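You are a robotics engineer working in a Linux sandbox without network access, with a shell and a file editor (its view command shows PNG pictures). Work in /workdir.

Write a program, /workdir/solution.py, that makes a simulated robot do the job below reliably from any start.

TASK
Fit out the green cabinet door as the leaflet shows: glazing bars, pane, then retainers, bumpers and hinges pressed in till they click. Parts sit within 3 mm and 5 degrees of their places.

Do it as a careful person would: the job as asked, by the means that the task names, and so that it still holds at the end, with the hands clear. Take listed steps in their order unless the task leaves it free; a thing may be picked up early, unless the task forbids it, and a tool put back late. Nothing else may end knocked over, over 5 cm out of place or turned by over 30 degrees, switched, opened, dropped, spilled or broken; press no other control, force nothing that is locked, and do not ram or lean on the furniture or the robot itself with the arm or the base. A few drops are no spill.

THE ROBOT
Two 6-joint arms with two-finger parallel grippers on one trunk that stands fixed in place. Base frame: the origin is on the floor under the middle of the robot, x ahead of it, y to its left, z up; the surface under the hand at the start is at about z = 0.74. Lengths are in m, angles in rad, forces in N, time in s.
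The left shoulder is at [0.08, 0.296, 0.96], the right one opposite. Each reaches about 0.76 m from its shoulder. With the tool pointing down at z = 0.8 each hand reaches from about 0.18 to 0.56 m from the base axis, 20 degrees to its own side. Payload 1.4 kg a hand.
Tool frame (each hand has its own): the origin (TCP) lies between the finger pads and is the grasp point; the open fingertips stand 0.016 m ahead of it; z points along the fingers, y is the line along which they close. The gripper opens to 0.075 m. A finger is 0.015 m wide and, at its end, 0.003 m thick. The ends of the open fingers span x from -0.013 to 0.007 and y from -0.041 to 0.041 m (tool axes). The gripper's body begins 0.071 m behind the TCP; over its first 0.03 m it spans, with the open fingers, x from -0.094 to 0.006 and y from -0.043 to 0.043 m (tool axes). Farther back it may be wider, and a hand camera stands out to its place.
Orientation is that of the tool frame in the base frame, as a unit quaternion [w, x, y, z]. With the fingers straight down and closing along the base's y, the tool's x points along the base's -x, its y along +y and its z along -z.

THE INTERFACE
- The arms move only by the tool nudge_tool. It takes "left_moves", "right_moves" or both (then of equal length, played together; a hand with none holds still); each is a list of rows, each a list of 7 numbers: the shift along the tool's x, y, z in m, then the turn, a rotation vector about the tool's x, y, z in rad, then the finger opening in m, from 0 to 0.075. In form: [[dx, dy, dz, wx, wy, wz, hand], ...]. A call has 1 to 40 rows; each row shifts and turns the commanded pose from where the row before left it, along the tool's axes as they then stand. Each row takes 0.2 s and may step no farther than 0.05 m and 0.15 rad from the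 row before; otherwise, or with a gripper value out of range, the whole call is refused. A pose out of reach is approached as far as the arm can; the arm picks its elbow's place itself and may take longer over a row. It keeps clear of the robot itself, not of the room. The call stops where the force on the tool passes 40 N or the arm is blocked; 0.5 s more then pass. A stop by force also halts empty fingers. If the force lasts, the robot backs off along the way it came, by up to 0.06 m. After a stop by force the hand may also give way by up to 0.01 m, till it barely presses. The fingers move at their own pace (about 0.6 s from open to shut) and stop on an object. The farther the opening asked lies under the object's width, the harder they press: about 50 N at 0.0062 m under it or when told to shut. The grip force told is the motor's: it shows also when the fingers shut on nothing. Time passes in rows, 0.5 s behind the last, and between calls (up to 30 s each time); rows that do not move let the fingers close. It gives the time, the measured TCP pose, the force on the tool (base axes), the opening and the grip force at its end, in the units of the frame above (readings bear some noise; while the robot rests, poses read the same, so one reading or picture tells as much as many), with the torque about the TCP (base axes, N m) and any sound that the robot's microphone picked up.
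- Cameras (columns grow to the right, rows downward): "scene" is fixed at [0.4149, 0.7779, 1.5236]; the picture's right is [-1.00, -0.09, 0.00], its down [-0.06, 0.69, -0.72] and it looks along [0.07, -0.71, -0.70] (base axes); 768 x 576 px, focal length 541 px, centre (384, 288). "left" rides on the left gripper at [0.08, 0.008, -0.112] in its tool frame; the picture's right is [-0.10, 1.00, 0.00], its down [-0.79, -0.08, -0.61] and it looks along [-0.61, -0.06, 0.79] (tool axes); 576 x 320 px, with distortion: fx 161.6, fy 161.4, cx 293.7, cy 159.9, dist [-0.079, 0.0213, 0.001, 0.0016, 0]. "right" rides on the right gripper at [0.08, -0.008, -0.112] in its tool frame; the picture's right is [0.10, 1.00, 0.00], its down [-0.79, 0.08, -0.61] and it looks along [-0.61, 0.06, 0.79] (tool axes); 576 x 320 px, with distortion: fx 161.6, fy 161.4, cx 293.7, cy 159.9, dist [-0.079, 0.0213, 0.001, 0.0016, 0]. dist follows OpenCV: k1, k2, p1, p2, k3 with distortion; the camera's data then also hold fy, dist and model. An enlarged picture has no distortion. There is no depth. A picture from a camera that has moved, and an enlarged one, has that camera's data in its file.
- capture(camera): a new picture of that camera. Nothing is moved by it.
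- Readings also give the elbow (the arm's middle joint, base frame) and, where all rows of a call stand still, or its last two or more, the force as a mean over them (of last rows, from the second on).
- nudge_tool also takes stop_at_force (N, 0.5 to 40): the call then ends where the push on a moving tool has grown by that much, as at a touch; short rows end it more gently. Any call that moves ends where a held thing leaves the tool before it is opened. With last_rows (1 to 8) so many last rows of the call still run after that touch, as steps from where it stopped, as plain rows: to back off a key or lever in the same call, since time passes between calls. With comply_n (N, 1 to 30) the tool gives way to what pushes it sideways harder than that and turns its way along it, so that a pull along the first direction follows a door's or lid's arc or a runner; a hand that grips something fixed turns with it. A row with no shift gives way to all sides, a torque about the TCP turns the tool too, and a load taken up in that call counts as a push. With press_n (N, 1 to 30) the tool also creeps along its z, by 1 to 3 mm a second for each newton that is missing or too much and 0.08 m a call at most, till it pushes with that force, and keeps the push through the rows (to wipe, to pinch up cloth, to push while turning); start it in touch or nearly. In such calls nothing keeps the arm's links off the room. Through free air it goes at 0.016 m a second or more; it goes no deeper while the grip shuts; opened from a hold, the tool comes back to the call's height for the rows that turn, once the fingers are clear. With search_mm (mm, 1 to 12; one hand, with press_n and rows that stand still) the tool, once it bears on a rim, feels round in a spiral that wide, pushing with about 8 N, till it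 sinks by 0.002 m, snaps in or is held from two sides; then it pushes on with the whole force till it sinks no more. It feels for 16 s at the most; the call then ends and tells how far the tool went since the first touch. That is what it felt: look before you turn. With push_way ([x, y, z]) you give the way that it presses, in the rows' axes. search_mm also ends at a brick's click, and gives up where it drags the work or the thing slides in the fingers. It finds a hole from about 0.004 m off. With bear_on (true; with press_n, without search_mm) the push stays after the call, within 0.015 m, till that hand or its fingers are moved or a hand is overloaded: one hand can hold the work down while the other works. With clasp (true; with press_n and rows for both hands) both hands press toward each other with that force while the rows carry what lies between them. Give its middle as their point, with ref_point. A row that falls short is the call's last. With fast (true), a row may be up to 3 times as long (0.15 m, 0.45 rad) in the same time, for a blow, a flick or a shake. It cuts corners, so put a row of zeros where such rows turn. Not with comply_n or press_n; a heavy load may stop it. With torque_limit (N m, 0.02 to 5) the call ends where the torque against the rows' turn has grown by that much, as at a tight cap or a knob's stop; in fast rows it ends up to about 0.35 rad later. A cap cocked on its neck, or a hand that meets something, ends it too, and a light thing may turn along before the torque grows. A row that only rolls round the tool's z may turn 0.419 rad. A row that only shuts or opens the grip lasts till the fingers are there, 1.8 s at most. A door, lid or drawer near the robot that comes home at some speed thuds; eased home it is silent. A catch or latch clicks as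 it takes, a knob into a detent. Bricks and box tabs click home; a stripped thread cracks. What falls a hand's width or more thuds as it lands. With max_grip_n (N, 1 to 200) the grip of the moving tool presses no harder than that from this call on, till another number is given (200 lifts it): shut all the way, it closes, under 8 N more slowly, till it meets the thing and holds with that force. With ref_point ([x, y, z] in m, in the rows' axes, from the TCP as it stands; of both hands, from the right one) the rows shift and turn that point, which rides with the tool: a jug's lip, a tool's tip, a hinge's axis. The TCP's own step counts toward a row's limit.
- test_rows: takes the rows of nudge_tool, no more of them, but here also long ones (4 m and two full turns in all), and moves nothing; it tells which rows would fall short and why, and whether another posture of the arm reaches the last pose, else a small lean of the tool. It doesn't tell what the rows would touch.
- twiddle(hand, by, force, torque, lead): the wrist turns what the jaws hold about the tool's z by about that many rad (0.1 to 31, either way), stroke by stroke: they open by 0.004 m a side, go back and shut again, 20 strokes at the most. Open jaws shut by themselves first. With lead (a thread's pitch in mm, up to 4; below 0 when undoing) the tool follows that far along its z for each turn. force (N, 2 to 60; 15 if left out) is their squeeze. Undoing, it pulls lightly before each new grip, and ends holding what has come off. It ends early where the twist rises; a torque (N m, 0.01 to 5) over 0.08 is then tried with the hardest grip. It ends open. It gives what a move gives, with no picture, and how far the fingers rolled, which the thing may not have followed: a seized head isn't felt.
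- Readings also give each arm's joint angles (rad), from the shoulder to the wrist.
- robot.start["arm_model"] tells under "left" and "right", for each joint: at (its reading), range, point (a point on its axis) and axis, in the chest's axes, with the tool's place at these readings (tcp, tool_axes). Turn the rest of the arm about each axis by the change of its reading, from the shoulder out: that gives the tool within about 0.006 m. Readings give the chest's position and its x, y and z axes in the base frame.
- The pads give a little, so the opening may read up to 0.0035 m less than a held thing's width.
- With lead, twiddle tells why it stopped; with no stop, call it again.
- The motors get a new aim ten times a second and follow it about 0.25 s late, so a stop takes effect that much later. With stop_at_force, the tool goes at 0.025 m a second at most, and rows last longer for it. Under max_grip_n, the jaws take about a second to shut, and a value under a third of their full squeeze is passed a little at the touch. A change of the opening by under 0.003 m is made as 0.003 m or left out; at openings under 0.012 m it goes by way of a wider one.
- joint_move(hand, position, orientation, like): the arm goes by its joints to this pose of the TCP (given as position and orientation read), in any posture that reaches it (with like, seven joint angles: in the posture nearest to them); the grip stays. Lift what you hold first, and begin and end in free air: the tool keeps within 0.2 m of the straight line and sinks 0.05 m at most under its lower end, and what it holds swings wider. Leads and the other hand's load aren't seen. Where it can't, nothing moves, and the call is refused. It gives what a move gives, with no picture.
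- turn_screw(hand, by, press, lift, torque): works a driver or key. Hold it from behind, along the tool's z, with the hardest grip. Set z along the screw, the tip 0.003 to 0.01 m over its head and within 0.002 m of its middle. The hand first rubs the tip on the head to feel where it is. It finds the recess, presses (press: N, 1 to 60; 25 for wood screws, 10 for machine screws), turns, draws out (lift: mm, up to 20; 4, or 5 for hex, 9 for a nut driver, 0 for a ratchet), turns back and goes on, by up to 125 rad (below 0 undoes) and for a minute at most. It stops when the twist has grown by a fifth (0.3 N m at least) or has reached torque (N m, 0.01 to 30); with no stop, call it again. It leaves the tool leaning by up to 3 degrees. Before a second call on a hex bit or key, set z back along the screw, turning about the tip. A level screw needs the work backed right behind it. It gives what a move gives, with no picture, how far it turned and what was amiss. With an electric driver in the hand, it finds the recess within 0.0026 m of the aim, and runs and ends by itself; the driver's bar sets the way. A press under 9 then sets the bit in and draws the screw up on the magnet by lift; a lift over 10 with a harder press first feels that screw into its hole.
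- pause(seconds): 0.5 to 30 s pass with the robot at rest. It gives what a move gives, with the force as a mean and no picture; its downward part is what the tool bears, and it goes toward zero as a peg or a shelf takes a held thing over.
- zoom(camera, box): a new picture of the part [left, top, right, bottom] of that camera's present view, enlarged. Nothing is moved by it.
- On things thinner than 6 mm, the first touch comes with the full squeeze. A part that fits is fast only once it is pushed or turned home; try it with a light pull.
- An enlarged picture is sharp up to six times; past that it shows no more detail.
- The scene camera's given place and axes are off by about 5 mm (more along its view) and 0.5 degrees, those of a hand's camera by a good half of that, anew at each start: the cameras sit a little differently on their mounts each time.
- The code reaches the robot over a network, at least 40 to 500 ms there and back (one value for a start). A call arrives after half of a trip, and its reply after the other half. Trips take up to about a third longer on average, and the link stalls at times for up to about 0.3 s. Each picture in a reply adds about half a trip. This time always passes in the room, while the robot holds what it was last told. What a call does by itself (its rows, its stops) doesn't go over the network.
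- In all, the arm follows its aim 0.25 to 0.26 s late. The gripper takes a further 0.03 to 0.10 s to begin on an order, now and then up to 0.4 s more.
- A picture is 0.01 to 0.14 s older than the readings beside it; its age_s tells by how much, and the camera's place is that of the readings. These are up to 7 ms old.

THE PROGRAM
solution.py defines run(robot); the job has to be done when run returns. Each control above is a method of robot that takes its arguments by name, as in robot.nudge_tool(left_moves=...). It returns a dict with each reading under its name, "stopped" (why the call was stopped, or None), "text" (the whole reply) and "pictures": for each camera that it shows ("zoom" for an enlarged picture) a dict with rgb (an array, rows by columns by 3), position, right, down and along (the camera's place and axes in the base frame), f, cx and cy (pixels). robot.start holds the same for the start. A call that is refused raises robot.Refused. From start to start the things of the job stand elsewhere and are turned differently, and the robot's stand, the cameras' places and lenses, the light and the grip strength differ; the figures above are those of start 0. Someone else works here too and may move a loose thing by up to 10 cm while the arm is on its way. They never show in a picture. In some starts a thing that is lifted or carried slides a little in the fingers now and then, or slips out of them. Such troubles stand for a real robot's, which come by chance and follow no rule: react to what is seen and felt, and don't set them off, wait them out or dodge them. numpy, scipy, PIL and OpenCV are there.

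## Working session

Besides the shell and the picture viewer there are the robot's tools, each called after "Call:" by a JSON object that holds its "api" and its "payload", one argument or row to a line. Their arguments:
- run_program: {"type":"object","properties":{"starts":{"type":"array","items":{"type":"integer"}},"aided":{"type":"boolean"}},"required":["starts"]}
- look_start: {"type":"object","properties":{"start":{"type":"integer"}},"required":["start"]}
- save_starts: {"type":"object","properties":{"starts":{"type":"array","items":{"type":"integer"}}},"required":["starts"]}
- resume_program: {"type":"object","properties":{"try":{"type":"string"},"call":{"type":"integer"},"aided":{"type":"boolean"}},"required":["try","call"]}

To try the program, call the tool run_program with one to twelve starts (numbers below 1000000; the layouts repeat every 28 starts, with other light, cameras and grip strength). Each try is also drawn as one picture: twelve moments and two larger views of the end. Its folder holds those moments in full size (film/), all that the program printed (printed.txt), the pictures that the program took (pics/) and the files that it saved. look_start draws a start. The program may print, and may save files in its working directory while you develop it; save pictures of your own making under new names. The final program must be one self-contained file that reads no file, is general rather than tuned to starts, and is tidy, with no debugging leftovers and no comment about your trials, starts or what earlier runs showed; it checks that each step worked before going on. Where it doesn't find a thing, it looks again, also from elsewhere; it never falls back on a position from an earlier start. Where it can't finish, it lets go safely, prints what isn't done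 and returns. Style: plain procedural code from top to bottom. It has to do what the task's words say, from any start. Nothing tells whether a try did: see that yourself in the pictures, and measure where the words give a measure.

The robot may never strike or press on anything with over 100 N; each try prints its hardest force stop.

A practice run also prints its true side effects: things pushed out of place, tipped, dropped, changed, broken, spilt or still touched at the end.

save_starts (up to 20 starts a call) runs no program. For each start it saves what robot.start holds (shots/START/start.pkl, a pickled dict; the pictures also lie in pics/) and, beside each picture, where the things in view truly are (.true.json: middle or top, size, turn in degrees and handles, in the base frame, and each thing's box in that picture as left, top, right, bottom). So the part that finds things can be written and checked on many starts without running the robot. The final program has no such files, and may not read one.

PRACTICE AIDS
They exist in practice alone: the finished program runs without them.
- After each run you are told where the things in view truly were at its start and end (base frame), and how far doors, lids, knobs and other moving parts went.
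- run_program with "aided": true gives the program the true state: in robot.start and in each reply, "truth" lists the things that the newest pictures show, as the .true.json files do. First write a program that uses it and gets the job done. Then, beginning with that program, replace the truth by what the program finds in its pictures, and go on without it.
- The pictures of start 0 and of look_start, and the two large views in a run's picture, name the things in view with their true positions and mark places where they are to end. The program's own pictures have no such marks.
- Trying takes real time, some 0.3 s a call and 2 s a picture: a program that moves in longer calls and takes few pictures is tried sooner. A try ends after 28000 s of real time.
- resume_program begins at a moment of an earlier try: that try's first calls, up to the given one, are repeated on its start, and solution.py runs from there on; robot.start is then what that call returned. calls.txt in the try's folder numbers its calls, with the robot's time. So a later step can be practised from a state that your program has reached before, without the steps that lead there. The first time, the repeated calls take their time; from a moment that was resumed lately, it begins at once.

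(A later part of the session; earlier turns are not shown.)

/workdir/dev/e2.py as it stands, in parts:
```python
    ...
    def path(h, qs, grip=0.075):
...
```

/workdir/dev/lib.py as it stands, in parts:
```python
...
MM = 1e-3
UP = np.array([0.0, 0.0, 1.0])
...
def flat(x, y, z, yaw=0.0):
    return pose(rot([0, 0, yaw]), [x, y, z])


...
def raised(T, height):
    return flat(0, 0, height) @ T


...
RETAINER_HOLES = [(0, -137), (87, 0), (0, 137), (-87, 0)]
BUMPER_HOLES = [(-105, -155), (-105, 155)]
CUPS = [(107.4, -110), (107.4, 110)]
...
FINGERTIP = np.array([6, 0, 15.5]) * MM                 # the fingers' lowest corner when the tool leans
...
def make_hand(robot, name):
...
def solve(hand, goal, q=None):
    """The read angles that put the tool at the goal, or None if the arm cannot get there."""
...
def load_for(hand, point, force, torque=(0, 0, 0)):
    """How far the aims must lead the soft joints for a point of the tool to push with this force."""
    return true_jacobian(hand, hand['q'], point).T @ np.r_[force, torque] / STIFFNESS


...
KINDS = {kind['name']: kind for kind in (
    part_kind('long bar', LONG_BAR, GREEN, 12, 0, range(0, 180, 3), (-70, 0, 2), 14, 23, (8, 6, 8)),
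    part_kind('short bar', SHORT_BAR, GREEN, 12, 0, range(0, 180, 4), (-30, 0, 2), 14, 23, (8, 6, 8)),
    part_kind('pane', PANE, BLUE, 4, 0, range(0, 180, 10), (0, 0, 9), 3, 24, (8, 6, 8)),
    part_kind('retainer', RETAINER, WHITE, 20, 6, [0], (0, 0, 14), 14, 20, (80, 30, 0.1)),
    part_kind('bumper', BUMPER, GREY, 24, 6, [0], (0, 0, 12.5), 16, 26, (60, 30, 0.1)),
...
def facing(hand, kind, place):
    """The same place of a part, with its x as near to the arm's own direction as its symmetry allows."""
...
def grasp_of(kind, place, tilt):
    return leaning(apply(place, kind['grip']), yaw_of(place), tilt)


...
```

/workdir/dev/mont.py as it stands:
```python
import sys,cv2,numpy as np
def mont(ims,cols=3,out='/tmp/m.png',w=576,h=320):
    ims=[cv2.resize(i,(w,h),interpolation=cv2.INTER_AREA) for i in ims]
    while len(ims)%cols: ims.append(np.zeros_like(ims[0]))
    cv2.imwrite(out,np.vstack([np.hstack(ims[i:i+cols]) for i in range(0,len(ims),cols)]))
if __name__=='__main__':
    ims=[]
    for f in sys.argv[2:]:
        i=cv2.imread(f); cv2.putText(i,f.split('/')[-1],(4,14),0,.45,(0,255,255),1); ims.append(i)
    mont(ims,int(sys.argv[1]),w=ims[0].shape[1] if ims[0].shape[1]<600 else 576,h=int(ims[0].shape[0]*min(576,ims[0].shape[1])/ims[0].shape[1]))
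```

```bash
cd /workdir; cat src/f_pick.py src/g_fit.py
```

```text
# ---------------------------------------------------------------- finding and picking up

def part_kind(name, shape, colour, level, rest, yaws, grip, width, opening, wobble, squeeze=0):
    """level: the height of its coloured face; rest: the height at which it waits; grip: where the fingertips go;
    wobble: by how much it may roll, pitch and yaw as it is gripped."""
    return dict(name=name, shape=shape, colour=colour, level=level * MM, rest=rest * MM, yaws=np.radians(yaws),
                grip=np.array(grip) * MM, width=width * MM, opening=opening * MM, wobble=np.array(wobble) * 1e-3,
                squeeze=squeeze * MM, corners=np.vstack([solid['corners'] for solid in shape]))


KINDS = {kind['name']: kind for kind in (
    part_kind('long bar', LONG_BAR, GREEN, 12, 0, range(0, 180, 3), (-70, 0, 2), 14, 23, (8, 6, 8)),
    part_kind('short bar', SHORT_BAR, GREEN, 12, 0, range(0, 180, 4), (-30, 0, 2), 14, 23, (8, 6, 8)),
    part_kind('pane', PANE, BLUE, 4, 0, range(0, 180, 10), (0, 0, 9), 3, 24, (8, 6, 8)),
    part_kind('retainer', RETAINER, WHITE, 20, 6, [0], (0, 0, 14), 14, 20, (80, 30, 0.1)),
    part_kind('bumper', BUMPER, GREY, 24, 6, [0], (0, 0, 12.5), 16, 26, (60, 30, 0.1)),
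    part_kind('hinge', HINGE, METAL, 13.5, 0, range(0, 360, 12), (4, 0, 45), 18, 30, (10, 10, 10)))}
CARRY = 0.1
SURVEY_VIEWS = ((0.38, 0.3, 0.97, 0, 8), (0.48, 0.3, 0.97, 0, 18), (0.52, 0.38, 0.97, 10, 22), (0.44, 0.16, 0.98, -20, 15))


def surroundings(hand, fitted):
    """The gripper, the door and the parts fitted to it, as the camera sees them."""
    T = inv(camera(hand))
    return own_bodies(hand) + [(DOOR, T)] + [(shape, T @ place) for shape, place in fitted]


def facing(hand, kind, place):
    """The same place of a part, with its x as near to the arm's own direction as its symmetry allows."""
    yaw, out = yaw_of(place), outward(hand, place[:3, 3])
    if len(kind['yaws']) == 1:
        yaw = out
    elif kind['name'] != 'hinge' and np.cos(yaw - out) < 0:
        yaw += np.pi
    return flat(*place[:3, 3], yaw)


def sight_part(hand, kind, guess, pictures, fitted, reaches):
    """Where a resting part is, if it is near the guess."""
    eye = camera(hand)
    spread = [0.008, 0.008, 0.002, 0.005, 0.005, 0.1 if len(kind['yaws']) > 1 else 1e-4]
    riders = [(BLOCK_TOP, np.eye(4))] if kind['rest'] else []
    fit = match(pictures, kind['shape'], inv(eye) @ guess, spread, surroundings(hand, fitted), reaches, riders)
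    log('  part', round(fit['share'], 2), fit['count'], (eye @ fit['pose'])[:3, 3] * 1e3, between(guess, eye @ fit['pose']) * 1e3)  #D
    return eye @ fit['pose'] if fit['share'] > 0.65 and fit['count'] >= 10 else None


def find(hand, kind, fitted):
    """The place of the nearest loose part of this kind."""
    for view in SURVEY_VIEWS:
        travel(hand, from_base(hand, *view))
        height, width = hand['lens']['rgb'].shape[:2]
        picture = snap(hand, [width / 4, 0, 3 * width / 4, height / 2])
        found = []
        for place, score in candidates(picture, camera(hand), kind['shape'], kind['colour'], kind['level'], kind['yaws'],
                                       own_bodies(hand), 0.002, 6):
            taken = [other for _, other in fitted if np.linalg.norm(other[:2, 3] - place[:2, 3]) < 0.02]
            if score > 0.7 and not taken and (abs(place[0, 3]) > 0.13 or abs(place[1, 3]) > 0.18):
                place = sight_part(hand, kind, raised(place, kind['rest']), [picture], fitted, (8, 5, 3, 2))
                found += [] if place is None else [place]
        if found:
            return found[0] if kind['colour'] == GREEN else min(found, key=lambda place: place[0, 3])
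    raise Trouble('no %s was found' % kind['name'])


def grasp_of(kind, place, tilt):
    return leaning(apply(place, kind['grip']), yaw_of(place), tilt)


def choose_tilt(hand, kind, places):
    """The least lean of the tool with which the arm reaches the part at all these places, with some to spare."""
    for tilt in np.radians(range(26, 66, 2)):
        grasps = [raised(grasp_of(kind, place, tilt), height) for place in places for height in (0, CARRY)]
        if all(solve(hand, grasp, hand['at']) is not None for grasp in grasps):
            return tilt + np.radians(3)
    raise Trouble('the %s is out of reach' % kind['name'])


def sight_held(hand, pictures, fitted):
    """Correct the hand's idea of how the part sits in its fingers. A large change needs strong evidence."""
    held = hand['held']
    hand['held'] = None
    others = surroundings(hand, fitted)
    hand['held'] = held
    kind, guess = held['kind'], inv(hand['mount']) @ held['grasped']
    pivot, wobble = kind['grip'] + 0.005 * UP, kind['wobble']
    fit = match(pictures, kind['shape'], guess, spread_about(pivot, [0.001, 0.0007, 0.0005, *wobble]), others, (10, 6, 3, 2))
    slid = match(pictures, kind['shape'], guess, spread_about(pivot, [0.006, 0.001, 0.003, *wobble + [0, 0.1, 0]]), others,
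                 (24, 16, 10, 6, 3, 2))
    log('  held', round(fit['share'], 2), fit['count'], between(guess, fit['pose']) * 1e3, 'slid', round(slid['share'], 2), slid['count'], between(guess, slid['pose']) * 1e3)  #D
    if slid['share'] > max(fit['share'] + 0.25, 0.6) and slid['count'] > fit['count']:
        log('SLID')  #D
        held['pose'] = held['grasped'] = hand['mount'] @ slid['pose']
    elif fit['share'] > 0.4:
        held['pose'] = hand['mount'] @ fit['pose']


def held_pose(hand):
    return tool(hand) @ hand['held']['pose']


def holding_at(hand, place):
    """The tool's pose that puts the held part at this place."""
    return place @ inv(hand['held']['pose'])


def check_hold(hand):
    kind = hand['held']['kind']
    if not 0.7 * kind['width'] - 0.001 < hand['width'] < kind['width'] + 0.002:
        hand['held'] = None
        raise Trouble('the %s is not in the fingers' % kind['name'])


def carry(hand, target):
    """Take the held part over its target. The wide pane is first drawn toward the robot, to have room to turn."""
    place = held_pose(hand)
    if hand['held']['kind']['name'] == 'pane' and place[0, 3] > -0.03:
        travel(hand, holding_at(hand, flat(-0.04, place[1, 3], CARRY, yaw_of(place))))
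    travel(hand, holding_at(hand, raised(target, CARRY)))
    check_hold(hand)


def pick(hand, kind, target, fitted):
    """Find a part and lift it, in a grip with which it can be set on the target."""
    place = facing(hand, kind, find(hand, kind, fitted))
    tilt = choose_tilt(hand, kind, [place, target])
    log('PICK', kind['name'], place[:3, 3] * 1e3, 'yaw', round(np.degrees(yaw_of(place))), 'tilt', round(np.degrees(tilt)))  #D
    hand['grip'] = kind['opening']
    travel(hand, raised(grasp_of(kind, place, tilt), CARRY))
    for height, reaches in ((0.035 + (kind['name'] == 'hinge') * 0.02, (20, 12, 8, 5, 3)), (0.006, (12, 8, 5, 3))):
        glide(hand, raised(grasp_of(kind, place, tilt), height))
        place = sight_part(hand, kind, place, [close_up(hand, apply(place, kind['corners']), 12)], fitted, reaches)
        if place is None:
            raise Trouble('the %s is no longer where it was' % kind['name'])
        place = flat(*place[:3, 3], yaw_of(place))
    grasp = grasp_of(kind, place, tilt)
    come_down(hand, grasp, FINGERTIP, 0.006, 0)
    log('  grasp miss', between(place, tool(hand) @ inv(grasp) @ place) * 1e3)  #D
    local = inv(tool(hand)) @ place
    set_grip(hand, kind['squeeze'])
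    log('  width', hand['width'], hand['reply'][hand['name'] + '_grip_force'], local[:3, 3] * 1e3)  #D
    pitch = np.arctan2(local[0, 2], local[2, 2])
    local = pose(rot([0, pitch, 0]), local[:3, 3] * [1, 0, 1])
    hand['held'] = dict(kind=kind, pose=local, grasped=local)
    check_hold(hand)
    glide(hand, raised(grasp, 0.03))
    glide(hand, raised(grasp, CARRY), 0.02)
    log('  lifted', (hand['aim'] - hand['q']) * 1e3, load_for(hand, hand['held']['pose'][:3, 3], UP) * 1e3)  #D
    check_hold(hand)
    sight_held(hand, [close_up(hand, apply(held_pose(hand), kind['corners']), 12)], fitted)
    log('  up', apply(held_pose(hand), centre_of(kind)) * 1e3, round(np.degrees(lean_of(held_pose(hand)))), 'truth', true_part(kind['name'], held_pose(hand)[:3, 3]))  #D


# ---------------------------------------------------------------- fitting

def misfit(hand, target, points):
    """How far these points of the held part are from their places, along the target's axes."""
    return apply(inv(target) @ held_pose(hand), points) - points


def tipped(target, pivot, shift, turn):
    """The target after a turn about one of its points and a shift."""
    return target @ pose(rot(turn), pivot + shift) @ flat(*-pivot)


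def look_over(hand, target, fitted):
    """Correct the hand's pose by the door, and the held part's pose by what shows of it."""
    check_hold(hand)
    corners = hand['held']['kind']['corners']
    near = np.clip(corners, [-1, -0.035, 0], [0.03, 0.035, 1])
    pictures = [whole_view(hand), close_up(hand, np.r_[apply(held_pose(hand), near), apply(raised(target, 0.012), near)], 6)]
    sight_door(hand, fitted, pictures)
    sight_held(hand, pictures[1:], fitted)
    log('  at', between(target, held_pose(hand)) * 1e3, 'truth', true_part(hand['held']['kind']['name'], held_pose(hand)[:3, 3]), 'est', apply(held_pose(hand), centre_of(hand['held']['kind'])) * 1e3, round(np.degrees(lean_of(held_pose(hand)))))  #D


def watch(hand, target, points, fitted):
    """The misfit of these points by a new picture."""
    sight_door(hand, fitted, [whole_view(hand)], (0.002, 0.008), (5, 3, 2))
    return misfit(hand, target, points)


def push(hand, target, point, force):
    """The load with which a point of the held part pushes with a force, along the target's axes."""
    return load_for(hand, apply(hand['held']['pose'], point), target[:3, :3] @ force)


def lean(hand, place, load):
    """Ease the held part toward a place against what it touches."""
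    q = reach(hand, holding_at(hand, place))
    aim = q + load + (DEAD_BAND + BACKLASH) * np.clip((q - links(hand)) / 0.002, -1, 1)
    play(hand, np.linspace(hand['aim'], aim, 7)[1:])
    check_hold(hand)


def land(hand, place, point, fitted, target, above=0.016):
    """Hover over a place, look, and set this point of the held part down on it."""
    glide(hand, holding_at(hand, raised(place, above)))
    look_over(hand, target, fitted)
    come_down(hand, holding_at(hand, place), apply(hand['held']['pose'], point), above - 0.004, 0.004)


def work_in(hand, target, fitted, point, depth, weight, spots, stance):
    """Rub a point of the held part to and fro under a light weight, from spot to spot, till it has sunk to the depth.

    stance gives the part's place and any further load for the point's height and the number of the rub.
    """
    free = np.abs(spots).max(0) > 0
    spots, spot, way, grade, level = list(np.array(spots) * MM), None, np.zeros(2), 0, np.inf
    for rub in range(24):
        off = watch(hand, target, point, fitted)
        log('  work', grade * way, off * 1e3, true_part(hand['held']['kind']['name'], held_pose(hand)[:3, 3]))  #D
        if off[2] < depth:
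            return True
        if off[2] < level - 0.0015:
            grade = 0
        elif spot is not None and way @ (spot - off[:2]) > 0 and grade < 1.9:
            grade = max(grade + 0.25, 0.75)
        elif spots:
            spot = -MM * unit(off[:2] * free) if spot is None else spots.pop(0)
            way, grade = unit((spot - off[:2]) * free), 0.75
        else:
            break
        level = off[2]
        place, load = stance(max(level - 0.002, 0), rub if grade else 0)
        lean(hand, place, load + push(hand, target, point, weight * np.r_[grade * way, -1]))
    return False


def seat_bar(hand, target, fitted):
    """Near end first: draw it against the rebate and slide it into its notch, then swing the far end into its own."""
    kind = hand['held']['kind']
    far = np.array([kind['corners'][:, 0].max(), 0, 0])
    near, spots = -far, [(0, 2), (0, -2.5), (0, 4), (0, -4)]

    def lying(x, near_height, far_height):
        return tipped(target, near, [x, 0, near_height], [0, (near_height - far_height) / (2 * far[0]), 0])

    def near_down(height, rub):
        return lying(-0.001, height, 0.026), push(hand, target, near, [-0.8, 0, 0])

    def far_down(height, rub):
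        draw = 2 if rub % 2 and height < 0.013 else -0.7
        return lying(0, 0, height), push(hand, target, near, [draw, 0, -2.2])

    land(hand, lying(0.004, 0.012, 0.026), near, fitted, target)
    if not (work_in(hand, target, fitted, near, 0.003, 2.2, spots, near_down)
            and work_in(hand, target, fitted, far, 0.003, 0.1 / far[0], spots, far_down)):
        return False
    if kind['name'] == 'long bar':
        # The short bars will lie against the near rebate, so their laps want this bar on the near side of its play.
        lean(hand, target, push(hand, target, kind['grip'], -UP) + push(hand, target, np.zeros(3), [0, -2.5, 0]))
    lean(hand, target, push(hand, target, kind['grip'], -3 * UP))
    off = watch(hand, target, np.array([near, far, kind['grip']]), fitted)
    log('  seated', *off * 1e3, true_part('bar', target[:3, 3]))  #D
    return off[:2, 2].max() < 0.004 and off[2, 2] < 0.0018


def seat_pane(hand, target, fitted):
    """One corner first: draw it into the rebate's corner, then lower the rest."""
    corners = np.array([[-129, 79, 0], [-129, -79, 0], [129, 79, 0], [129, -79, 0]]) * MM
    inward, tip = np.array([-1, 1, 0]), np.array([-0.04, -0.025, 0])
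    land(hand, tipped(target, corners[0], -0.004 * inward, tip), corners[0], fitted, target, 0.025)
    log('  landed', *misfit(hand, target, corners) * 1e3)  #D
    for force in (0.7, 1.5, 2.2):
        lean(hand, tipped(target, corners[0], 0.001 * inward, tip), push(hand, target, corners[0], force * inward - 0.7 * UP))
        log('  drawn', *misfit(hand, target, corners) * 1e3)  #D
    for turn in (0, 0.015, -0.015, 0):
        load = push(hand, target, corners[0], 2 * inward * abs(turn != 0 or 0.5)) + push(hand, target, np.zeros(3), -2 * UP)
        lean(hand, tipped(target, corners[0], 0.001 * inward, [0, 0, turn]), load)
        log('  level', *misfit(hand, target, corners) * 1e3)  #D
    lean(hand, target, push(hand, target, np.zeros(3), -2 * UP))
    off = watch(hand, target, corners, fitted)
    log('  seen', *off * 1e3, true_part('pane', target[:3, 3]))  #D
    return off[:, 2].max() < 0.0035


def seat_peg(hand, target, fitted):
    """Lower a retainer, bumper or hinge into its hole, as far as it goes freely."""
    foot, rim = np.zeros(3), TOP * MM - target[2, 3]
    spots = [(2.5, 0), (-2.5, 0), (0, 2), (0, -2), (4.5, 0), (-4.5, 0)]

    def upright(height, rub):
        return target @ flat(0, 0, height, 0.025 * np.sin(rub * np.pi / 2)), 0

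    land(hand, raised(target, rim), foot, fitted, target, 0.012)
    return work_in(hand, target, fitted, foot, rim / 2, 2, spots, upright)


def press_home(hand, home, point):
    """Press down with a point of the tool, in short pulses of growing force, until the part clicks."""
    clicks = hand['clicks']
    for force in (12, 16, 20, 25, 30, 36):
        q, load = reach(hand, home), load_for(hand, point, -UP)
        play(hand, [q + load * f for f in np.r_[np.arange(3, force, 3), [force] * 3, np.arange(force - 4, 2, -4), 2]])
        log('  press', force, (apply(tool(hand), point) - apply(home, point)) * 1e3)  #D
        if hand['clicks'] > clicks:
            return True
    return False


def press_on_top(hand, kind, target, fitted):
    """Press a retainer or bumper home with the shut fingertips."""
    top = apply(target, kind['corners'][:, 2].max() * UP)
    home = leaning(top, yaw_of(target), choose_tilt(hand, kind, [target]))
    hand['grip'] = 0.0
    glide(hand, raised(home, 0.03))
    reset_aim(hand)
    glide(hand, raised(home, 0.016))
    sight_door(hand, fitted, [whole_view(hand), close_up(hand, apply(target, kind['corners']), 25)])
    come_down(hand, raised(home, 0.003), FINGERTIP, 0.009, 0.003)
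    log('  poke', (apply(tool(hand), FINGERTIP) - top) * 1e3, true_part(kind['name'], target[:3, 3]))  #D
    clicked = press_home(hand, home, FINGERTIP)
    rise(hand, 0.03)
    return clicked


def let_go(hand):
    """Take the load off, open the fingers and rise clear."""
    opening = hand['held']['kind']['opening'] if hand['held'] else max(hand['grip'], 0.03)
    play(hand, [hand['q']])
    hand['held'] = None
    set_grip(hand, opening)
    rise(hand, 0.035)


def fit_part(hand, kind, target, fitted):
    """Fetch a part and put it in its place."""
    target = facing(hand, kind, target)
    seat = {GREEN: seat_bar, BLUE: seat_pane}.get(kind['colour'], seat_peg)
    for _ in range(4):
        try:
            pick(hand, kind, target, fitted)
            carry(hand, target)
            checkpoint('carried%d' % len(fitted), hand, target, fitted)  #D
            for _ in range(5):
                if seat(hand, target, fitted):
                    break
                log('AGAIN')  #D
            else:
                raise Trouble('the %s would not go in' % kind['name'])
            if kind['name'] == 'hinge':
                press_home(hand, holding_at(hand, target), hand['held']['pose'][:3, 3])
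            let_go(hand)
            if kind['rest']:
                press_on_top(hand, kind, target, fitted)
            sight_part(hand, kind, target, [close_up(hand, apply(target, kind['corners']), 12)], fitted, (8, 5, 3, 2))
            log('DONE', kind['name'], true_part(kind['name'], target[:3, 3]))  #D
            rise(hand, CARRY - 0.035)
            fitted.append((kind['shape'], target))
            return
        except Trouble as trouble:
            log('TROUBLE', trouble)  #D
            if hand['held']:
                raise
            let_go(hand)
            rise(hand, CARRY)
    raise Trouble('the %s could not be fitted' % kind['name'])
```

```bash
cd /workdir; cat dev/dbg.py dev/e12.py dev/e13.py dev/e14.py dev/build.py dev/sum.sh dev/raw.py dev/ed.py
```

```text
import pickle, time, os
np.set_printoptions(precision=1, suppress=True, linewidth=220)
LOGF = open('log.txt' if os.path.exists('.link') else os.devnull, 'a')
DBG = dict(calls=0, pics=[], clock=0, n=0)
def log(*a):
    print(f"{DBG['calls']}/{DBG['clock']:.0f}s", ' '.join(' '.join(str(k).split(' ')).replace('  ', ' ').replace('  ', ' ').replace('[ ', '[') for k in a), file=LOGF, flush=True)
def note_reply(hand, reply):
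    hand['reply'] = reply
    if 'truth' in reply: DBG['truth'] = reply['truth']
    if 'arm_model' in reply: return
    DBG['calls'] += 1; DBG['clock'] = reply['clock']
    extra = [l for l in reply['text'].split('\n') if not l.startswith(('left_', 'right_', 'chest', 'clock', 'left joints', 'right joints', 'stops so far', 'stopped in'))]
    if extra or reply['stopped']: log('  !!', reply['stopped'], extra)
def note_picture(hand, picture, shot):
    DBG['calls'] += 1
    picture['dbg'] = {}; picture['n'] = DBG['calls']
    os.makedirs('my', exist_ok=True)
    pickle.dump(dict(raw=cv2.imencode('.png', shot['rgb'])[1], f=picture['f'], centre=picture['centre'], hand=dump_hand(hand)), open(f"my/{DBG['calls']:04d}.pkl", 'wb'))
    DBG['pics'].append(picture); flush_pics(8)
def dump_hand(hand):
    d = {k: v for k, v in hand.items() if k not in ('robot', 'reply')}
    d['lens'] = dict(d['lens'], rgb=np.broadcast_to(np.uint8(0), d['lens']['rgb'].shape[:2] + (0,)))
    return d
def draw(picture, k=1.5):
    im = cv2.resize(np.clip(picture['rgb'], 0, 255).astype(np.uint8)[..., ::-1], None, fx=k, fy=k, interpolation=cv2.INTER_CUBIC)
    for d in picture['dbg'].values():
        for u, v, ok in zip(*d):
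            cv2.circle(im, tuple(np.round(((u + .5) * k - .5) * 8).astype(int)), 7, (0, 255, 0) if ok and np.linalg.norm(u - v) < 1.5 else (0, 0, 255), -1, cv2.LINE_AA, 3)
    return im
def flush_pics(keep=0):
    while len(DBG['pics']) > keep:
        p = DBG['pics'].pop(0); cv2.imwrite(f"my/{p['n']:04d}.jpg", draw(p), [cv2.IMWRITE_JPEG_QUALITY, 88])
def load_pic(path):
    d = pickle.load(open(path, 'rb'))
    return dict(rgb=(cv2.imdecode(d['raw'], 1) * d['hand']['gain']).astype(np.float32), f=d['f'], centre=d['centre'], dbg={}), d['hand']


def checkpoint(tag, *state):
    pickle.dump((DBG['calls'], [dump_hand(s) if isinstance(s, dict) and 'robot' in s else s for s in state]), open(f'ck_{tag}.pkl', 'wb'))
    log('CHECKPOINT', tag, DBG['calls'])
def restore(robot, path):
    DBG['calls'], state = pickle.load(open(path, 'rb'))
    for s in state:
        if isinstance(s, dict) and 'mount' in s:
            s['robot'] = robot
            if s['held']: s['held']['kind'] = KINDS[s['held']['kind']['name']]; s['held'].setdefault('grasped', s['held']['pose'])
    return state
def true_part(name, near):
    things = [t for t in DBG.get('truth', []) if name.split()[-1] in t['name']]
    if not things: return None
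    t = min(things, key=lambda t: np.linalg.norm(np.array(t['centre']) - [0.535, -0.05, 0.74] - near))
    return '%.0f %.0f %.0f y%.0f t%.0f' % (*(np.array(t['centre']) - [0.535, -0.05, 0.74]) * 1e3, t['yaw'], t['tilt'])
def find_checkpoint(robot, run):
    import glob
    best = None
    for f in glob.glob(f'/workdir/runs/{run:03d}_start*/ck_*.pkl'):
        for s in pickle.load(open(f, 'rb'))[1]:
            if isinstance(s, dict) and 'mount' in s:
                d = np.abs(np.array(robot.start[s['name'] + '_joint angles'])[JOINTS] - s['q']).max()
                if best is None or d < best[0]: best = (d, f)
                break
    log('restore', best)
    return restore(robot, best[1])
def centre_of(kind):
    c = kind['corners']; return (c.min(0) + c.max(0)) / 2
def run(robot):
    left, right = make_hand(robot, 'left'), make_hand(robot, 'right')
    fitted = []
    try:
        park(right); get_bearings(left)
        fit_part(left, KINDS['long bar'], flat(0, 0, NOTCH * MM, -np.pi / 2), fitted)
        for y in SHORT_BARS:
            fit_part(left, KINDS['short bar'], flat(0, y * MM, NOTCH * MM), fitted)
        park(left); get_bearings(right)
        checkpoint('bars', left, right, fitted)
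        fit_part(right, KINDS['pane'], flat(0, 0, LEDGE * MM, np.pi / 2), fitted)
        park(right)
        checkpoint('pane', left, right, fitted)
        for x, y in RETAINER_HOLES:
            fit_part(left, KINDS['retainer'], flat(x * MM, y * MM, 0.012), fitted)
        for x, y in BUMPER_HOLES:
            fit_part(left, KINDS['bumper'], flat(x * MM, y * MM, 0.0103), fitted)
        checkpoint('bumpers', left, right, fitted)
        fit_part(left, KINDS['hinge'], flat(*np.array(CUPS[1]) * MM, 0.010), fitted)
        park(left)
    except Exception:
        import traceback; log('CRASH', traceback.format_exc()[-600:])
def run(robot):
    hand, target, fitted = find_checkpoint(robot, 15)
    try:
        for k in range(2):
            log('RESULT', seat_bar(hand, target, fitted))
            glide(hand, raised(tool(hand), 0.02), 0.005)
    except Exception:
        import traceback; log('CRASH', traceback.format_exc()[-600:])
def run(robot):
    left, right = make_hand(robot, 'left'), make_hand(robot, 'right')
    fitted = []
    try:
        park(right); get_bearings(left)
        R, B = KINDS['retainer'], KINDS['bumper']
        V = [dict(R), dict(R, squeeze=0.011), dict(R, grip=np.array([3, 0, 14]) * MM), dict(R, squeeze=0.011, grip=np.array([-2, 0, 14]) * MM)]
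        for k, (x, y) in zip(V, [(0, -137), (87, 0), (0, 137), (-87, 0)]):
            fit_part(left, k, flat(x * MM, y * MM, 0.012), fitted)
        for k, (x, y) in zip([B, dict(B, squeeze=0.013)], BUMPER_HOLES):
            fit_part(left, k, flat(x * MM, y * MM, 0.0103), fitted)
        checkpoint('bumpers', left, right, fitted)
        fit_part(left, KINDS['hinge'], flat(*np.array(CUPS[1]) * MM, 0.010), fitted)
        park(left)
    except Exception:
        import traceback; log('CRASH', traceback.format_exc()[-600:])
import sys, glob, re
mode = sys.argv[1]
files = sorted(glob.glob('/workdir/src/*.py'))
parts = [open(f).read() for f in files]
if mode == 'final':
    text = ''.join(l for l in ''.join(parts).splitlines(True) if not l.rstrip().endswith('#D'))
    open('/workdir/solution.py', 'w').write(text.rstrip() + '\n')
else:
    text = parts[0] + open('/workdir/dev/dbg.py').read() + ''.join(parts[1:])
    open('/workdir/dev/lib.py', 'w').write(text)
    if mode != 'lib':
        text += ''.join(open(f).read() for f in sys.argv[2:])
        text += '''
_run = run
def run(robot):
    try:
        _run(robot)
    finally:
        flush_pics()
'''
        open('/workdir/solution.py', 'w').write(text)
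compile(text, 'solution.py', 'exec')
print(len(text.splitlines()), 'lines')
#!/bin/bash
# usage: sum.sh RUN [pattern]
for d in $(ls -d /workdir/runs/$(printf %03d $1)_* | sort -V); do echo "== $(basename $d) $(tail -1 $d/log.txt | cut -d' ' -f1)"; grep "${2:-DONE\|TROUBLE\|AGAIN\|CRASH\|SLID\|Error\|!! [^N]}" $d/log.txt | cut -c1-${3:-130}; done
import sys
sys.path.insert(0, '/workdir/dev')
from lib import *
from mont import mont
# usage: raw.py COLS SCALE run/NNNN ...
cols, k = int(sys.argv[1]), float(sys.argv[2]); ims = []
for a in sys.argv[3:]:
    over = a.endswith('o'); r, n = a.rstrip('o').split('/')
    import glob
    r = glob.glob(f'/workdir/runs/{int(r.split("_")[0]):03d}_start{r.split("_")[1]}')[0]
    if over: im = cv2.resize(cv2.imread(f'{r}/my/{int(n):04d}.jpg'), (int(576 * k), int(320 * k)), interpolation=cv2.INTER_AREA)
    else: im = cv2.resize(np.clip(load_pic(f'{r}/my/{int(n):04d}.pkl')[0]['rgb'], 0, 255).astype(np.uint8)[..., ::-1], (int(576 * k), int(320 * k)), interpolation=cv2.INTER_CUBIC)
    cv2.putText(im, a, (4, 14), 0, .45, (0, 255, 255), 1); ims.append(im)
mont(ims, cols, w=int(576 * k), h=int(320 * k))
def sub(f, a, b):
    f = '/workdir/' + f
    s = open(f).read(); assert s.count(a) == 1, (f, a, s.count(a)); open(f, 'w').write(s.replace(a, b))
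def cut(f, start, end, new=''):
    f = '/workdir/' + f
    s = open(f).read(); i = s.index(start); j = s.index(end, i + 1) if end else len(s); open(f, 'w').write(s[:i] + new + s[j:])
```

View /workdir/start0/pics/000_scene.png

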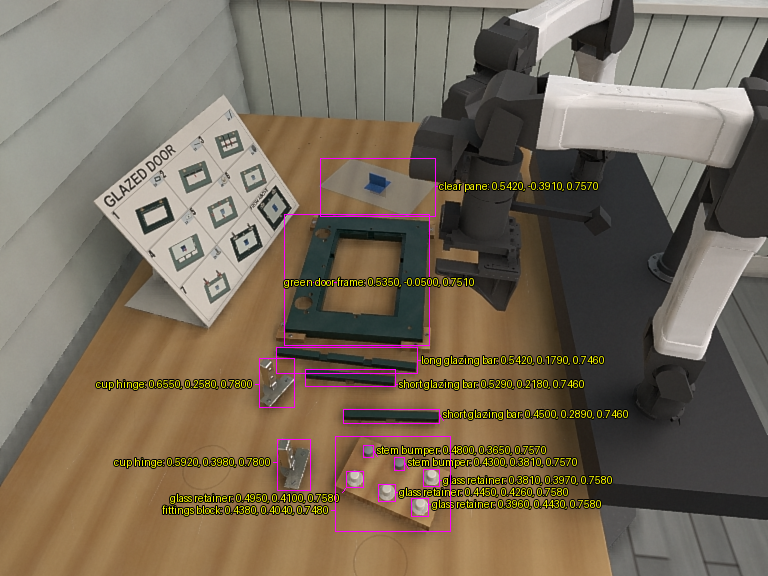

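```bash
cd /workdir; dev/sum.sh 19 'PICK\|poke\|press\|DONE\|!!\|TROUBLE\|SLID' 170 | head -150
```

```text
== 019_start0 
25/34s PICK retainer [-154.8 451.8 6. ] yaw 18 tilt 53
30/44s TROUBLE the retainer is no longer where it was
37/56s PICK retainer [-155. 452.2 5.9] yaw 18 tilt 53
72/110s  poke [2. -0.8 3.9] 0 -137 26 y-176 t0
73/112s  press 12 [1.7 -0.7 2.9]
74/116s  press 16 [3. -2.5 2.2]
75/120s  press 20 [4.3 -3.8 0.9]
76/122s  !! stopped in row 11 (left hand): the arm was blocked (hand on something outside); the commanded pose is now the measured one []
76/122s  press 25 [5.3 -3.8 1. ]
77/126s  !! stopped in row 12 (left hand): the arm was blocked (hand on something outside); the commanded pose is now the measured one []
77/126s  press 30 [-11.3 14.8 -18.6]
78/128s  !! stopped in row 12 (left hand): the arm was blocked (hand on something outside); the commanded pose is now the measured one []
78/128s  press 36 [-6.9 17.7 -36.5]
80/130s DONE retainer 1 -138 26 y117 t0
84/138s PICK retainer [-139. 497.9 5.7] yaw 24 tilt 49
119/192s  poke [2. 0.1 3.6] 87 -1 26 y-160 t0
120/195s  press 12 [1.9 0.1 2.4]
121/198s  press 16 [3.1 -0.6 2.7]
122/202s  press 20 [6.3 -2.4 0.5]
123/204s  !! stopped in row 11 (left hand): the arm was blocked (hand on something outside); the commanded pose is now the measured one []
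123/204s  press 25 [13.7 -5.8 2.3]
124/207s  !! stopped in row 12 (left hand): the arm was blocked (hand on something outside); the commanded pose is now the measured one []
124/207s  press 30 [8.2 -1.5 -1.2]
125/210s  !! stopped in row 12 (left hand): the arm was blocked (hand on something outside); the commanded pose is now the measured one []
125/210s  press 36 [-23.7 23.2 -25.4]
127/212s DONE retainer 88 -1 24 y-122 t0
131/220s PICK retainer [-91. 480.9 5.8] yaw 19 tilt 29
172/276s  poke [3.6 -0.3 4.2] 0 137 26 y-151 t0
173/279s  !! None ['heard: snap']
173/279s  press 12 [3.2 -0. 2.5]
175/280s DONE retainer 0 137 25 y-151 t0
178/286s PICK retainer [-42.8 463.9 5.8] yaw 15 tilt 29
207/327s  poke [-0.8 0.9 3.3] -86 -1 26 y-165 t0
208/330s  press 12 [-1.1 1.1 2.9]
209/333s  press 16 [-0.9 0.9 3.3]
210/336s  press 20 [-1. 0.8 3.5]
211/341s  !! None ['heard: snap']
211/341s  press 25 [-1.6 0.9 2.2]
213/342s DONE retainer -87 -1 25 y-165 t0
216/348s PICK bumper [-108.4 430.8 5.8] yaw 13 tilt 41
229/368s SLID
230/370s TROUBLE a pose is out of reach
== 019_start3 
24/41s PICK retainer [-149. 402.2 5.7] yaw 10 tilt 49
65/111s  poke [1.9 -1.3 4.7] 0 -137 26 y-144 t0
66/114s  press 12 [-16.3 17.3 -33.4]
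67/117s  press 16 [-16.3 16.3 -33.1]
68/121s  press 20 [-16.1 16.2 -32.8]
69/125s  press 25 [-15.6 16.8 -34.7]
70/128s  !! stopped in row 12 (left hand): the arm was blocked (hand on something outside); the commanded pose is now the measured one []
70/128s  press 30 [-16. 16.4 -32.3]
71/132s  !! stopped in row 12 (left hand): the arm was blocked (hand on something outside); the commanded pose is now the measured one []
71/132s  press 36 [-17.1 17.1 -39.7]
73/134s DONE retainer 0 -138 26 y-141 t0
77/143s PICK retainer [-146.9 450.1 5.9] yaw 18 tilt 45
89/164s SLID
110/201s  poke [2.6 -1.5 6.8] 88 -1 26 y-143 t0
111/204s  press 12 [-20.3 12.3 -32.1]
112/207s  press 16 [-20.1 12.6 -33.1]
113/211s  press 20 [-19.5 11.5 -29.8]
114/215s  press 25 [-20.2 11.8 -32.1]
115/218s  !! stopped in row 13 (left hand): the arm was blocked (hand on something outside); the commanded pose is now the measured one []
115/218s  press 30 [-22.8 12.8 -33.7]
116/222s  !! stopped in row 13 (left hand): the arm was blocked (hand on something outside); the commanded pose is now the measured one []
116/222s  press 36 [-21.4 11.7 -39.7]
118/224s DONE retainer 88 -1 26 y-143 t0
122/232s PICK retainer [-94.4 448.3 5.7] yaw 15 tilt 29
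158/290s  poke [2.4 -0.2 3.3] 0 136 26 y-133 t0
159/293s  press 12 [-5.8 3.9 -5.1]
160/296s  press 16 [-6.4 4.2 -5. ]
161/300s  press 20 [-7.3 4.3 -5.6]
162/304s  !! None ['heard: snap']
162/304s  press 25 [-9.2 5.3 -7.4]
164/306s DONE retainer 1 136 25 y-134 t0
167/312s PICK retainer [-44.8 447.2 5.8] yaw 13 tilt 29
202/370s  poke [0.8 -0.8 2.1] -87 0 26 y-136 t0
203/372s  press 12 [-6.9 6.2 -6.3]
204/376s  press 16 [-7. 6.3 -6.5]
205/379s  press 20 [-7.2 6.6 -6.9]
206/384s  press 25 [-7.3 6.7 -6.8]
207/388s  !! None ['heard: snap']
207/388s  press 30 [-8.5 7.7 -8.3]
209/390s DONE retainer -87 0 25 y-135 t0
212/397s PICK bumper [-99.5 401.5 5.9] yaw 9 tilt 37
223/416s SLID
224/418s TROUBLE a pose is out of reach
== 019_start14 
24/40s PICK retainer [-92.5 435.5 5.7] yaw 13 tilt 51
58/98s  poke [0.6 -1. 3.4] 0 -137 26 y-165 t0
59/101s  press 12 [1.4 -1.8 2.2]
60/105s  press 16 [3.4 -3.6 0.5]
61/109s  !! None ['heard: snap']
61/109s  press 20 [3.5 -4.1 -0.7]
63/111s DONE retainer -1 -137 25 y-167 t0
66/119s PICK retainer [-79.2 482.9 5.7] yaw 19 tilt 47
95/169s  poke [0.5 -0.4 2. ] 87 0 26 y-158 t0
96/171s  press 12 [1.3 -1. 2.3]
97/175s  press 16 [3.3 -2.3 1.3]
98/178s  press 20 [3.8 -2.6 1. ]
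99/183s  press 25 [2.9 -1.9 1.4]
100/186s  !! stopped in row 11 (left hand): the arm was blocked (hand on something outside); the commanded pose is now the measured one []
100/186s  press 30 [5.2 -3.6 -3.5]
101/189s  !! stopped in row 12 (left hand): the arm was blocked (hand on something outside); the commanded pose is now the measured one []
101/189s  press 36 [11.9 -8.4 -0.2]
103/191s DONE retainer 86 1 26 y-170 t0
107/199s PICK retainer [-29.9 466.2 5.7] yaw 15 tilt 29
114/212s TROUBLE the retainer is not in the fingers
121/223s PICK retainer [-32.6 465.6 5.7] yaw 15 tilt 29
159/281s  poke [-1.4 1. 2.6] 0 138 26 y-153 t0
160/284s  press 12 [-1.2 0.8 2.7]
161/287s  press 16 [-1.3 1. 2.7]
162/291s  press 20 [-1.6 0.9 2.6]
163/295s  press 25 [-1.4 0.9 2.4]
164/300s  !! None ['heard: snap']
164/300s  press 30 [-2. 0.8 1.5]
166/302s DONE retainer -1 138 25 y-153 t0
169/308s PICK retainer [16.7 452.8 5.9] yaw 12 tilt 29
206/367s  poke [1.5 -0.8 4. ] -88 1 26 y-158 t0
207/369s  press 12 [1.5 -1.1 3.6]
208/373s  press 16 [1.4 -1.1 4. ]
209/376s  !! None ['heard: snap']
209/376s  press 20 [1.2 -0.9 2.7]
211/378s DONE retainer -88 1 25 y-158 t0
214/385s PICK bumper [-49. 418. 5.9] yaw 9 tilt 39
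224/403s SLID
225/404s TROUBLE a pose is out of reach
```

```bash
cd /workdir; nproc; python3 dev/build.py lib; cat dev/t5.py | head -30; python3 - <<'E'
import json
d=json.load(open('/workdir/shots/0/pics/000_scene.true.json')) if __import__('os').path.exists('/workdir/shots/0/pics/000_scene.true.json') else None
print(str(d)[:2500])
E
ls shots/0 shots/0/pics; dev/sum.sh 19 'held\|  up' 200 | tail -12
```

```text
2
1199 lines
import sys,json,glob; sys.path.insert(0,'/workdir/dev')
from lib import *
class R: pass
for s in range(20):
    f=glob.glob(f'/workdir/shots/{s}/pics/*scene*.true.json')[0]
    d=json.load(open(f)); d=d if isinstance(d,list) else d.get('things',d)
    r=R(); r.start=pickle.load(open(f'/workdir/shots/{s}/start.pkl','rb'))
    H={n:make_hand(r,n) for n in ('left','right')}
    for h in H.values(): h['base']=flat(-.535,.05,-.74)
    out=[]
    for t in d:
        k=[n for n in KINDS if n.split()[0] in t['name'] and n.split()[-1] in t['name']]
        if not k or k[0] in('retainer','bumper'): continue
        k=KINDS[k[0]]; h=H['right' if k['name']=='pane' else 'left']
        yaw=t['yaw']+(90 if k['name'] in('hinge','short bar') else 0)
        pl=facing(h,k,flat(t['centre'][0]-.535,t['centre'][1]+.05,0,np.radians(yaw)))
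        try: ti=round(np.degrees(choose_tilt(h,k,[pl])))
        except Trouble: ti=None
        out.append(f"{k['name'][:2]} {t['centre'][0]:.2f},{t['centre'][1]:.2f},{np.degrees(yaw_of(pl)):.0f},t{ti}")
    print(s,' | '.join(out))
for n,h in H.items():
    for tilt in (30,45,55,62):
        g=grasp_of(KINDS['hinge'],flat(-.105,.07,.022),np.radians(tilt))
        q=solve(h,g,h['at']); print(n,tilt,None if q is None else q.round(2)*57.3)
print(H['left']['limits']*57.3)
{'time_s': 0.0, 'things': [{'name': 'long glazing bar', 'centre': [0.542, 0.179, 0.746], 'size': [0.259, 0.014, 0.012], 'yaw': -3.0, 'tilt': 0, 'foot_top_z': [0.74, 0.752], 'box': [276, 347, 417, 373]}, {'name': 'short glazing bar', 'centre': [0.529, 0.218, 0.746], 'size': [0.014, 0.159, 0.012], 'yaw': -91.0, 'tilt': 0, 'foot_top_z': [0.74, 0.752], 'box': [305, 369, 395, 386]}, {'name': 'short glazing bar', 'centre': [0.45, 0.289, 0.746], 'size': [0.014, 0.159, 0.012], 'yaw': -86.0, 'tilt': 0, 'foot_top_z': [0.74, 0.752], 'box': [343, 409, 439, 423]}, {'name': 'clear pane', 'centre': [0.542, -0.391, 0.757], 'size': [0.258, 0.158, 0.034], 'yaw': -24.0, 'tilt': 0, 'foot_top_z': [0.74, 0.774], 'box': [320, 158, 435, 216]}, {'name': 'glass retainer', 'centre': [0.396, 0.443, 0.758], 'size': [0.025, 0.025, 0.025], 'yaw': -108.0, 'tilt': 0, 'foot_top_z': [0.746, 0.771], 'box': [411, 498, 428, 516]}, {'name': 'glass retainer', 'centre': [0.445, 0.426, 0.758], 'size': [0.025, 0.025, 0.025], 'yaw': -108.0, 'tilt': 0, 'foot_top_z': [0.746, 0.771], 'box': [378, 484, 395, 501]}, {'name': 'glass retainer', 'centre': [0.495, 0.41, 0.758], 'size': [0.025, 0.025, 0.025], 'yaw': -108.0, 'tilt': 0, 'foot_top_z': [0.746, 0.771], 'box': [346, 471, 363, 487]}, {'name': 'glass retainer', 'centre': [0.381, 0.397, 0.758], 'size':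 [0.025, 0.025, 0.025], 'yaw': -108.0, 'tilt': 0, 'foot_top_z': [0.746, 0.771], 'box': [423, 469, 439, 486]}, {'name': 'stem bumper', 'centre': [0.43, 0.381, 0.757], 'size': [0.016, 0.016, 0.022], 'yaw': -108.0, 'tilt': 0, 'foot_top_z': [0.746, 0.768], 'box': [394, 457, 404, 470]}, {'name': 'stem bumper', 'centre': [0.48, 0.365, 0.757], 'size': [0.016, 0.016, 0.022], 'yaw': -108.0, 'tilt': 0, 'foot_top_z': [0.746, 0.768], 'box': [363, 445, 373, 457]}, {'name': 'cup hinge', 'centre': [0.655, 0.258, 0.78], 'size': [0.066, 0.038, 0.08], 'yaw': -116.0, 'tilt': 0, 'foot_top_z': [0.74, 0.819], 'box': [259, 358, 294, 407]}, {'name': 'cup hinge', 'centre': [0.592, 0.398, 0.78], 'size': [0.066, 0.038, 0.08], 'yaw': -95.0, 'tilt': 0, 'foot_top_z': [0.74, 0.819], 'box': [277, 439, 310, 490]}, {'name': 'fittings block', 'centre': [0.438, 0.404, 0.748], 'size': [0.09, 0.15, 0.016], 'yaw': -108.0, 'tilt': 0, 'foot_top_z': [0.74, 0.756], 'box': [335, 436, 450, 531]}, {'name': 'green door frame', 'centre': [0.535, -0.05, 0.751], 'size': [0.36, 0.26, 0.022], 'yaw': -90.0, 'tilt': 0, 'foot_top_z': [0.74, 0.762], 'box': [284, 214, 429, 345]}]}
shots/0:
pics
start.pkl

shots/0/pics:
000_left.json
000_left.png
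000_left.true.json
000_right.json
000_right.png
000_right.true.json
000_scene.json
000_scene.png
000_scene.true.json
42/73s  held 0.33 41 [0. -0.1 -0. 7.4 -6.3 0. ] slid 0.34 43 [-0. -0.1 -0.1 12.2 -12.4 0. ]
79/142s  held 0.83 100 [-0.4 -0. -0.6 11.3 -3.9 -0. ] slid 0.84 103 [-0. -0.1 -0.7 11.5 -3. 0. ]
79/142s  up [-81.2 478.8 119.7] 1 truth -79 477 118 y-107 t0
84/151s  held 0.73 92 [-0.5 -0.1 -0.5 9.7 -5.5 -0. ] slid 0.73 91 [0.2 -0.2 -0.7 9.3 -2.3 0. ]
134/244s  held 0.69 74 [0.4 0.1 -0. 16.6 2.5 0. ] slid 0.73 80 [1.3 -0.1 -0.6 8.6 3.8 -0. ]
134/244s  up [-37.4 463.3 115.4] 1 truth -36 461 113 y-108 t1
139/252s  held 0.95 100 [0. 0.1 0.1 24.9 4.3 0. ] slid 0.95 101 [0. 0.1 0.1 24.1 4.5 0. ]
182/328s  held 0.88 86 [0.2 -0.1 0.2 14.4 6.9 0. ] slid 0.88 85 [-0.1 -0. 0.3 15. 12.3 0. ]
182/328s  up [13.7 453.3 114.5] 2 truth 15 451 113 y-103 t1
187/337s  held 0.97 97 [0.4 -0.1 0.2 12.6 1.1 0. ] slid 0.98 97 [0.6 -0.1 0.1 13.4 -2.1 0. ]
224/403s  held 0.57 44 [0.2 -0.1 0.1 7.9 -14.6 0. ] slid 0.96 71 [5.6 -0.6 -0.6 4.3 -144.7 -0. ]
224/403s  up [-44.4 417.9 113.7] 8 truth -46 416 115 y-103 t0
```

```bash
cd /workdir; python3 dev/raw.py 3 0.9 19_14/224 19_14/224o 19_3/223 19_0/229 19_14/218o 19_14/187o; cat > dev/t6.py <<'E'
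import sys; sys.path.insert(0,'/workdir/dev')
from lib import *
class R: pass
r=R(); r.start=pickle.load(open('/workdir/shots/0/start.pkl','rb'))
H={n:make_hand(r,n) for n in ('left','right')}
for h in H.values(): h['base']=flat(-.535,.05,-.74)
for name,spots,z in (('retainer',RETAINER_HOLES,.012),('bumper',BUMPER_HOLES,.0103),('hinge',CUPS,.01)):
  for x,y in spots:
    out=[]
    for n,h in H.items():
        k=KINDS[name]; pl=facing(h,k,flat(x*MM,y*MM,z))
        for t in range(0,70):
            g=grasp_of(k,pl,np.radians(t))
            q=solve(h,g,h['at'])
            if q is not None and solve(h,raised(g,.02),h['at']) is not None:
                h['q']=q; l=load_for(h,FINGERTIP,-UP)
                out.append(f'{n} tilt {t} lead/N {l*1e3} q {np.degrees(q).round()}'); break
    print(name,x,y,*out,sep='\n   ')
print(np.degrees(H['left']['limits']).T)
E
python3 dev/t6.py
```

```text
retainer
   0
   -137
   left tilt 46 lead/N [ 0.   8.3  5.  14.9  0.  -0. ] q [46. 80. 29. 24. 90. -0.]
   right tilt 3 lead/N [ 0.   5.9  2.7 -3.7  0.  -0. ] q [13. 73. 33. 71. 90. -0.]
retainer
   87
   0
   left tilt 42 lead/N [ 0.   8.   4.8 13.4  0.  -0. ] q [32. 77. 33. 28. 90. -0.]
   right tilt 31 lead/N [ 0.   7.4  4.3  8.9  0.  -0. ] q [24. 75. 33. 41. 90. -0.]
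retainer
   0
   137
   left tilt 10 lead/N [ 0.   6.3  3.1 -0.5  0.  -0. ] q [24. 74. 32. 65. 90. -0.]
   right tilt 30 lead/N [ 0.   7.4  4.2  8.5  0.  -0. ] q [39. 76. 30. 44. 90. -0.]
retainer
   -87
   0
   left tilt 11 lead/N [ 0.   6.3  3.1 -0.   0.  -0. ] q [42. 72. 35. 62. 90. -0.]
   right tilt 0 lead/N [ 0.   5.5  2.5 -5.   0.  -0. ] q [33. 67. 46. 67. 90. -0.]
bumper
   -105
   -155
   left tilt 33 lead/N [ 0.   7.6  4.4  9.7  0.  -0. ] q [54. 77. 31. 40. 90. -0.]
   right tilt 0 lead/N [ 0.   4.5  2.1 -5.   0.  -0. ] q [14. 47. 86. 47. 90. -0.]
bumper
   -105
   155
   left tilt 0 lead/N [ 0.   5.   2.3 -5.   0.   0. ] q [28. 54. 71. 54. 90. -0.]
   right tilt 16 lead/N [ 0.   6.6  3.4  2.2  0.  -0. ] q [48. 74. 32. 58. 90. -0.]
hinge
   107.4
   -110
   right tilt 30 lead/N [ 0.   7.3  4.2  8.2 -1.  -0. ] q [15. 70. 35. 45. 97. 13.]
hinge
   107.4
   110
   left tilt 38 lead/N [ 0.   7.7  4.5 10.8 -2.5 -0. ] q [ 25.  73.  33.  39. 105.  20.]
   right tilt 56 lead/N [ 0.   8.3  5.1 15.3 -4.9 -0. ] q [ 38.  79.  30.  22. 121.  23.]
[[-148.  -88.    2.  -88.    2. -118.]
 [ 173.  118.  175.   88.  178.  118.]][ WARN:0@0.351] global loadsave.cpp:275 findDecoder imread_('/workdir/runs/019_start14/my/0218.jpg'): can't open/read file: check file path/integrity
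Traceback (most recent call last):
  File "/workdir/dev/raw.py", line 11, in <module>
    if over: im = cv2.resize(cv2.imread(f'{r}/my/{int(n):04d}.jpg'), (int(576 * k), int(320 * k)), interpolation=cv2.INTER_AREA)
                  ~~~~~~~~~~^^^^^^^^^^^^^^^^^^^^^^^^^^^^^^^^^^^^^^^^^^^^^^^^^^^^^^^^^^^^^^^^^^^^^^^^^^^^^^^^^^^^^^^^^^^^^^^^^^^^
cv2.error: OpenCV(4.12.0) /io/opencv/modules/imgproc/src/resize.cpp:4208: error: (-215:Assertion failed) !ssize.empty() in function 'resize'
```

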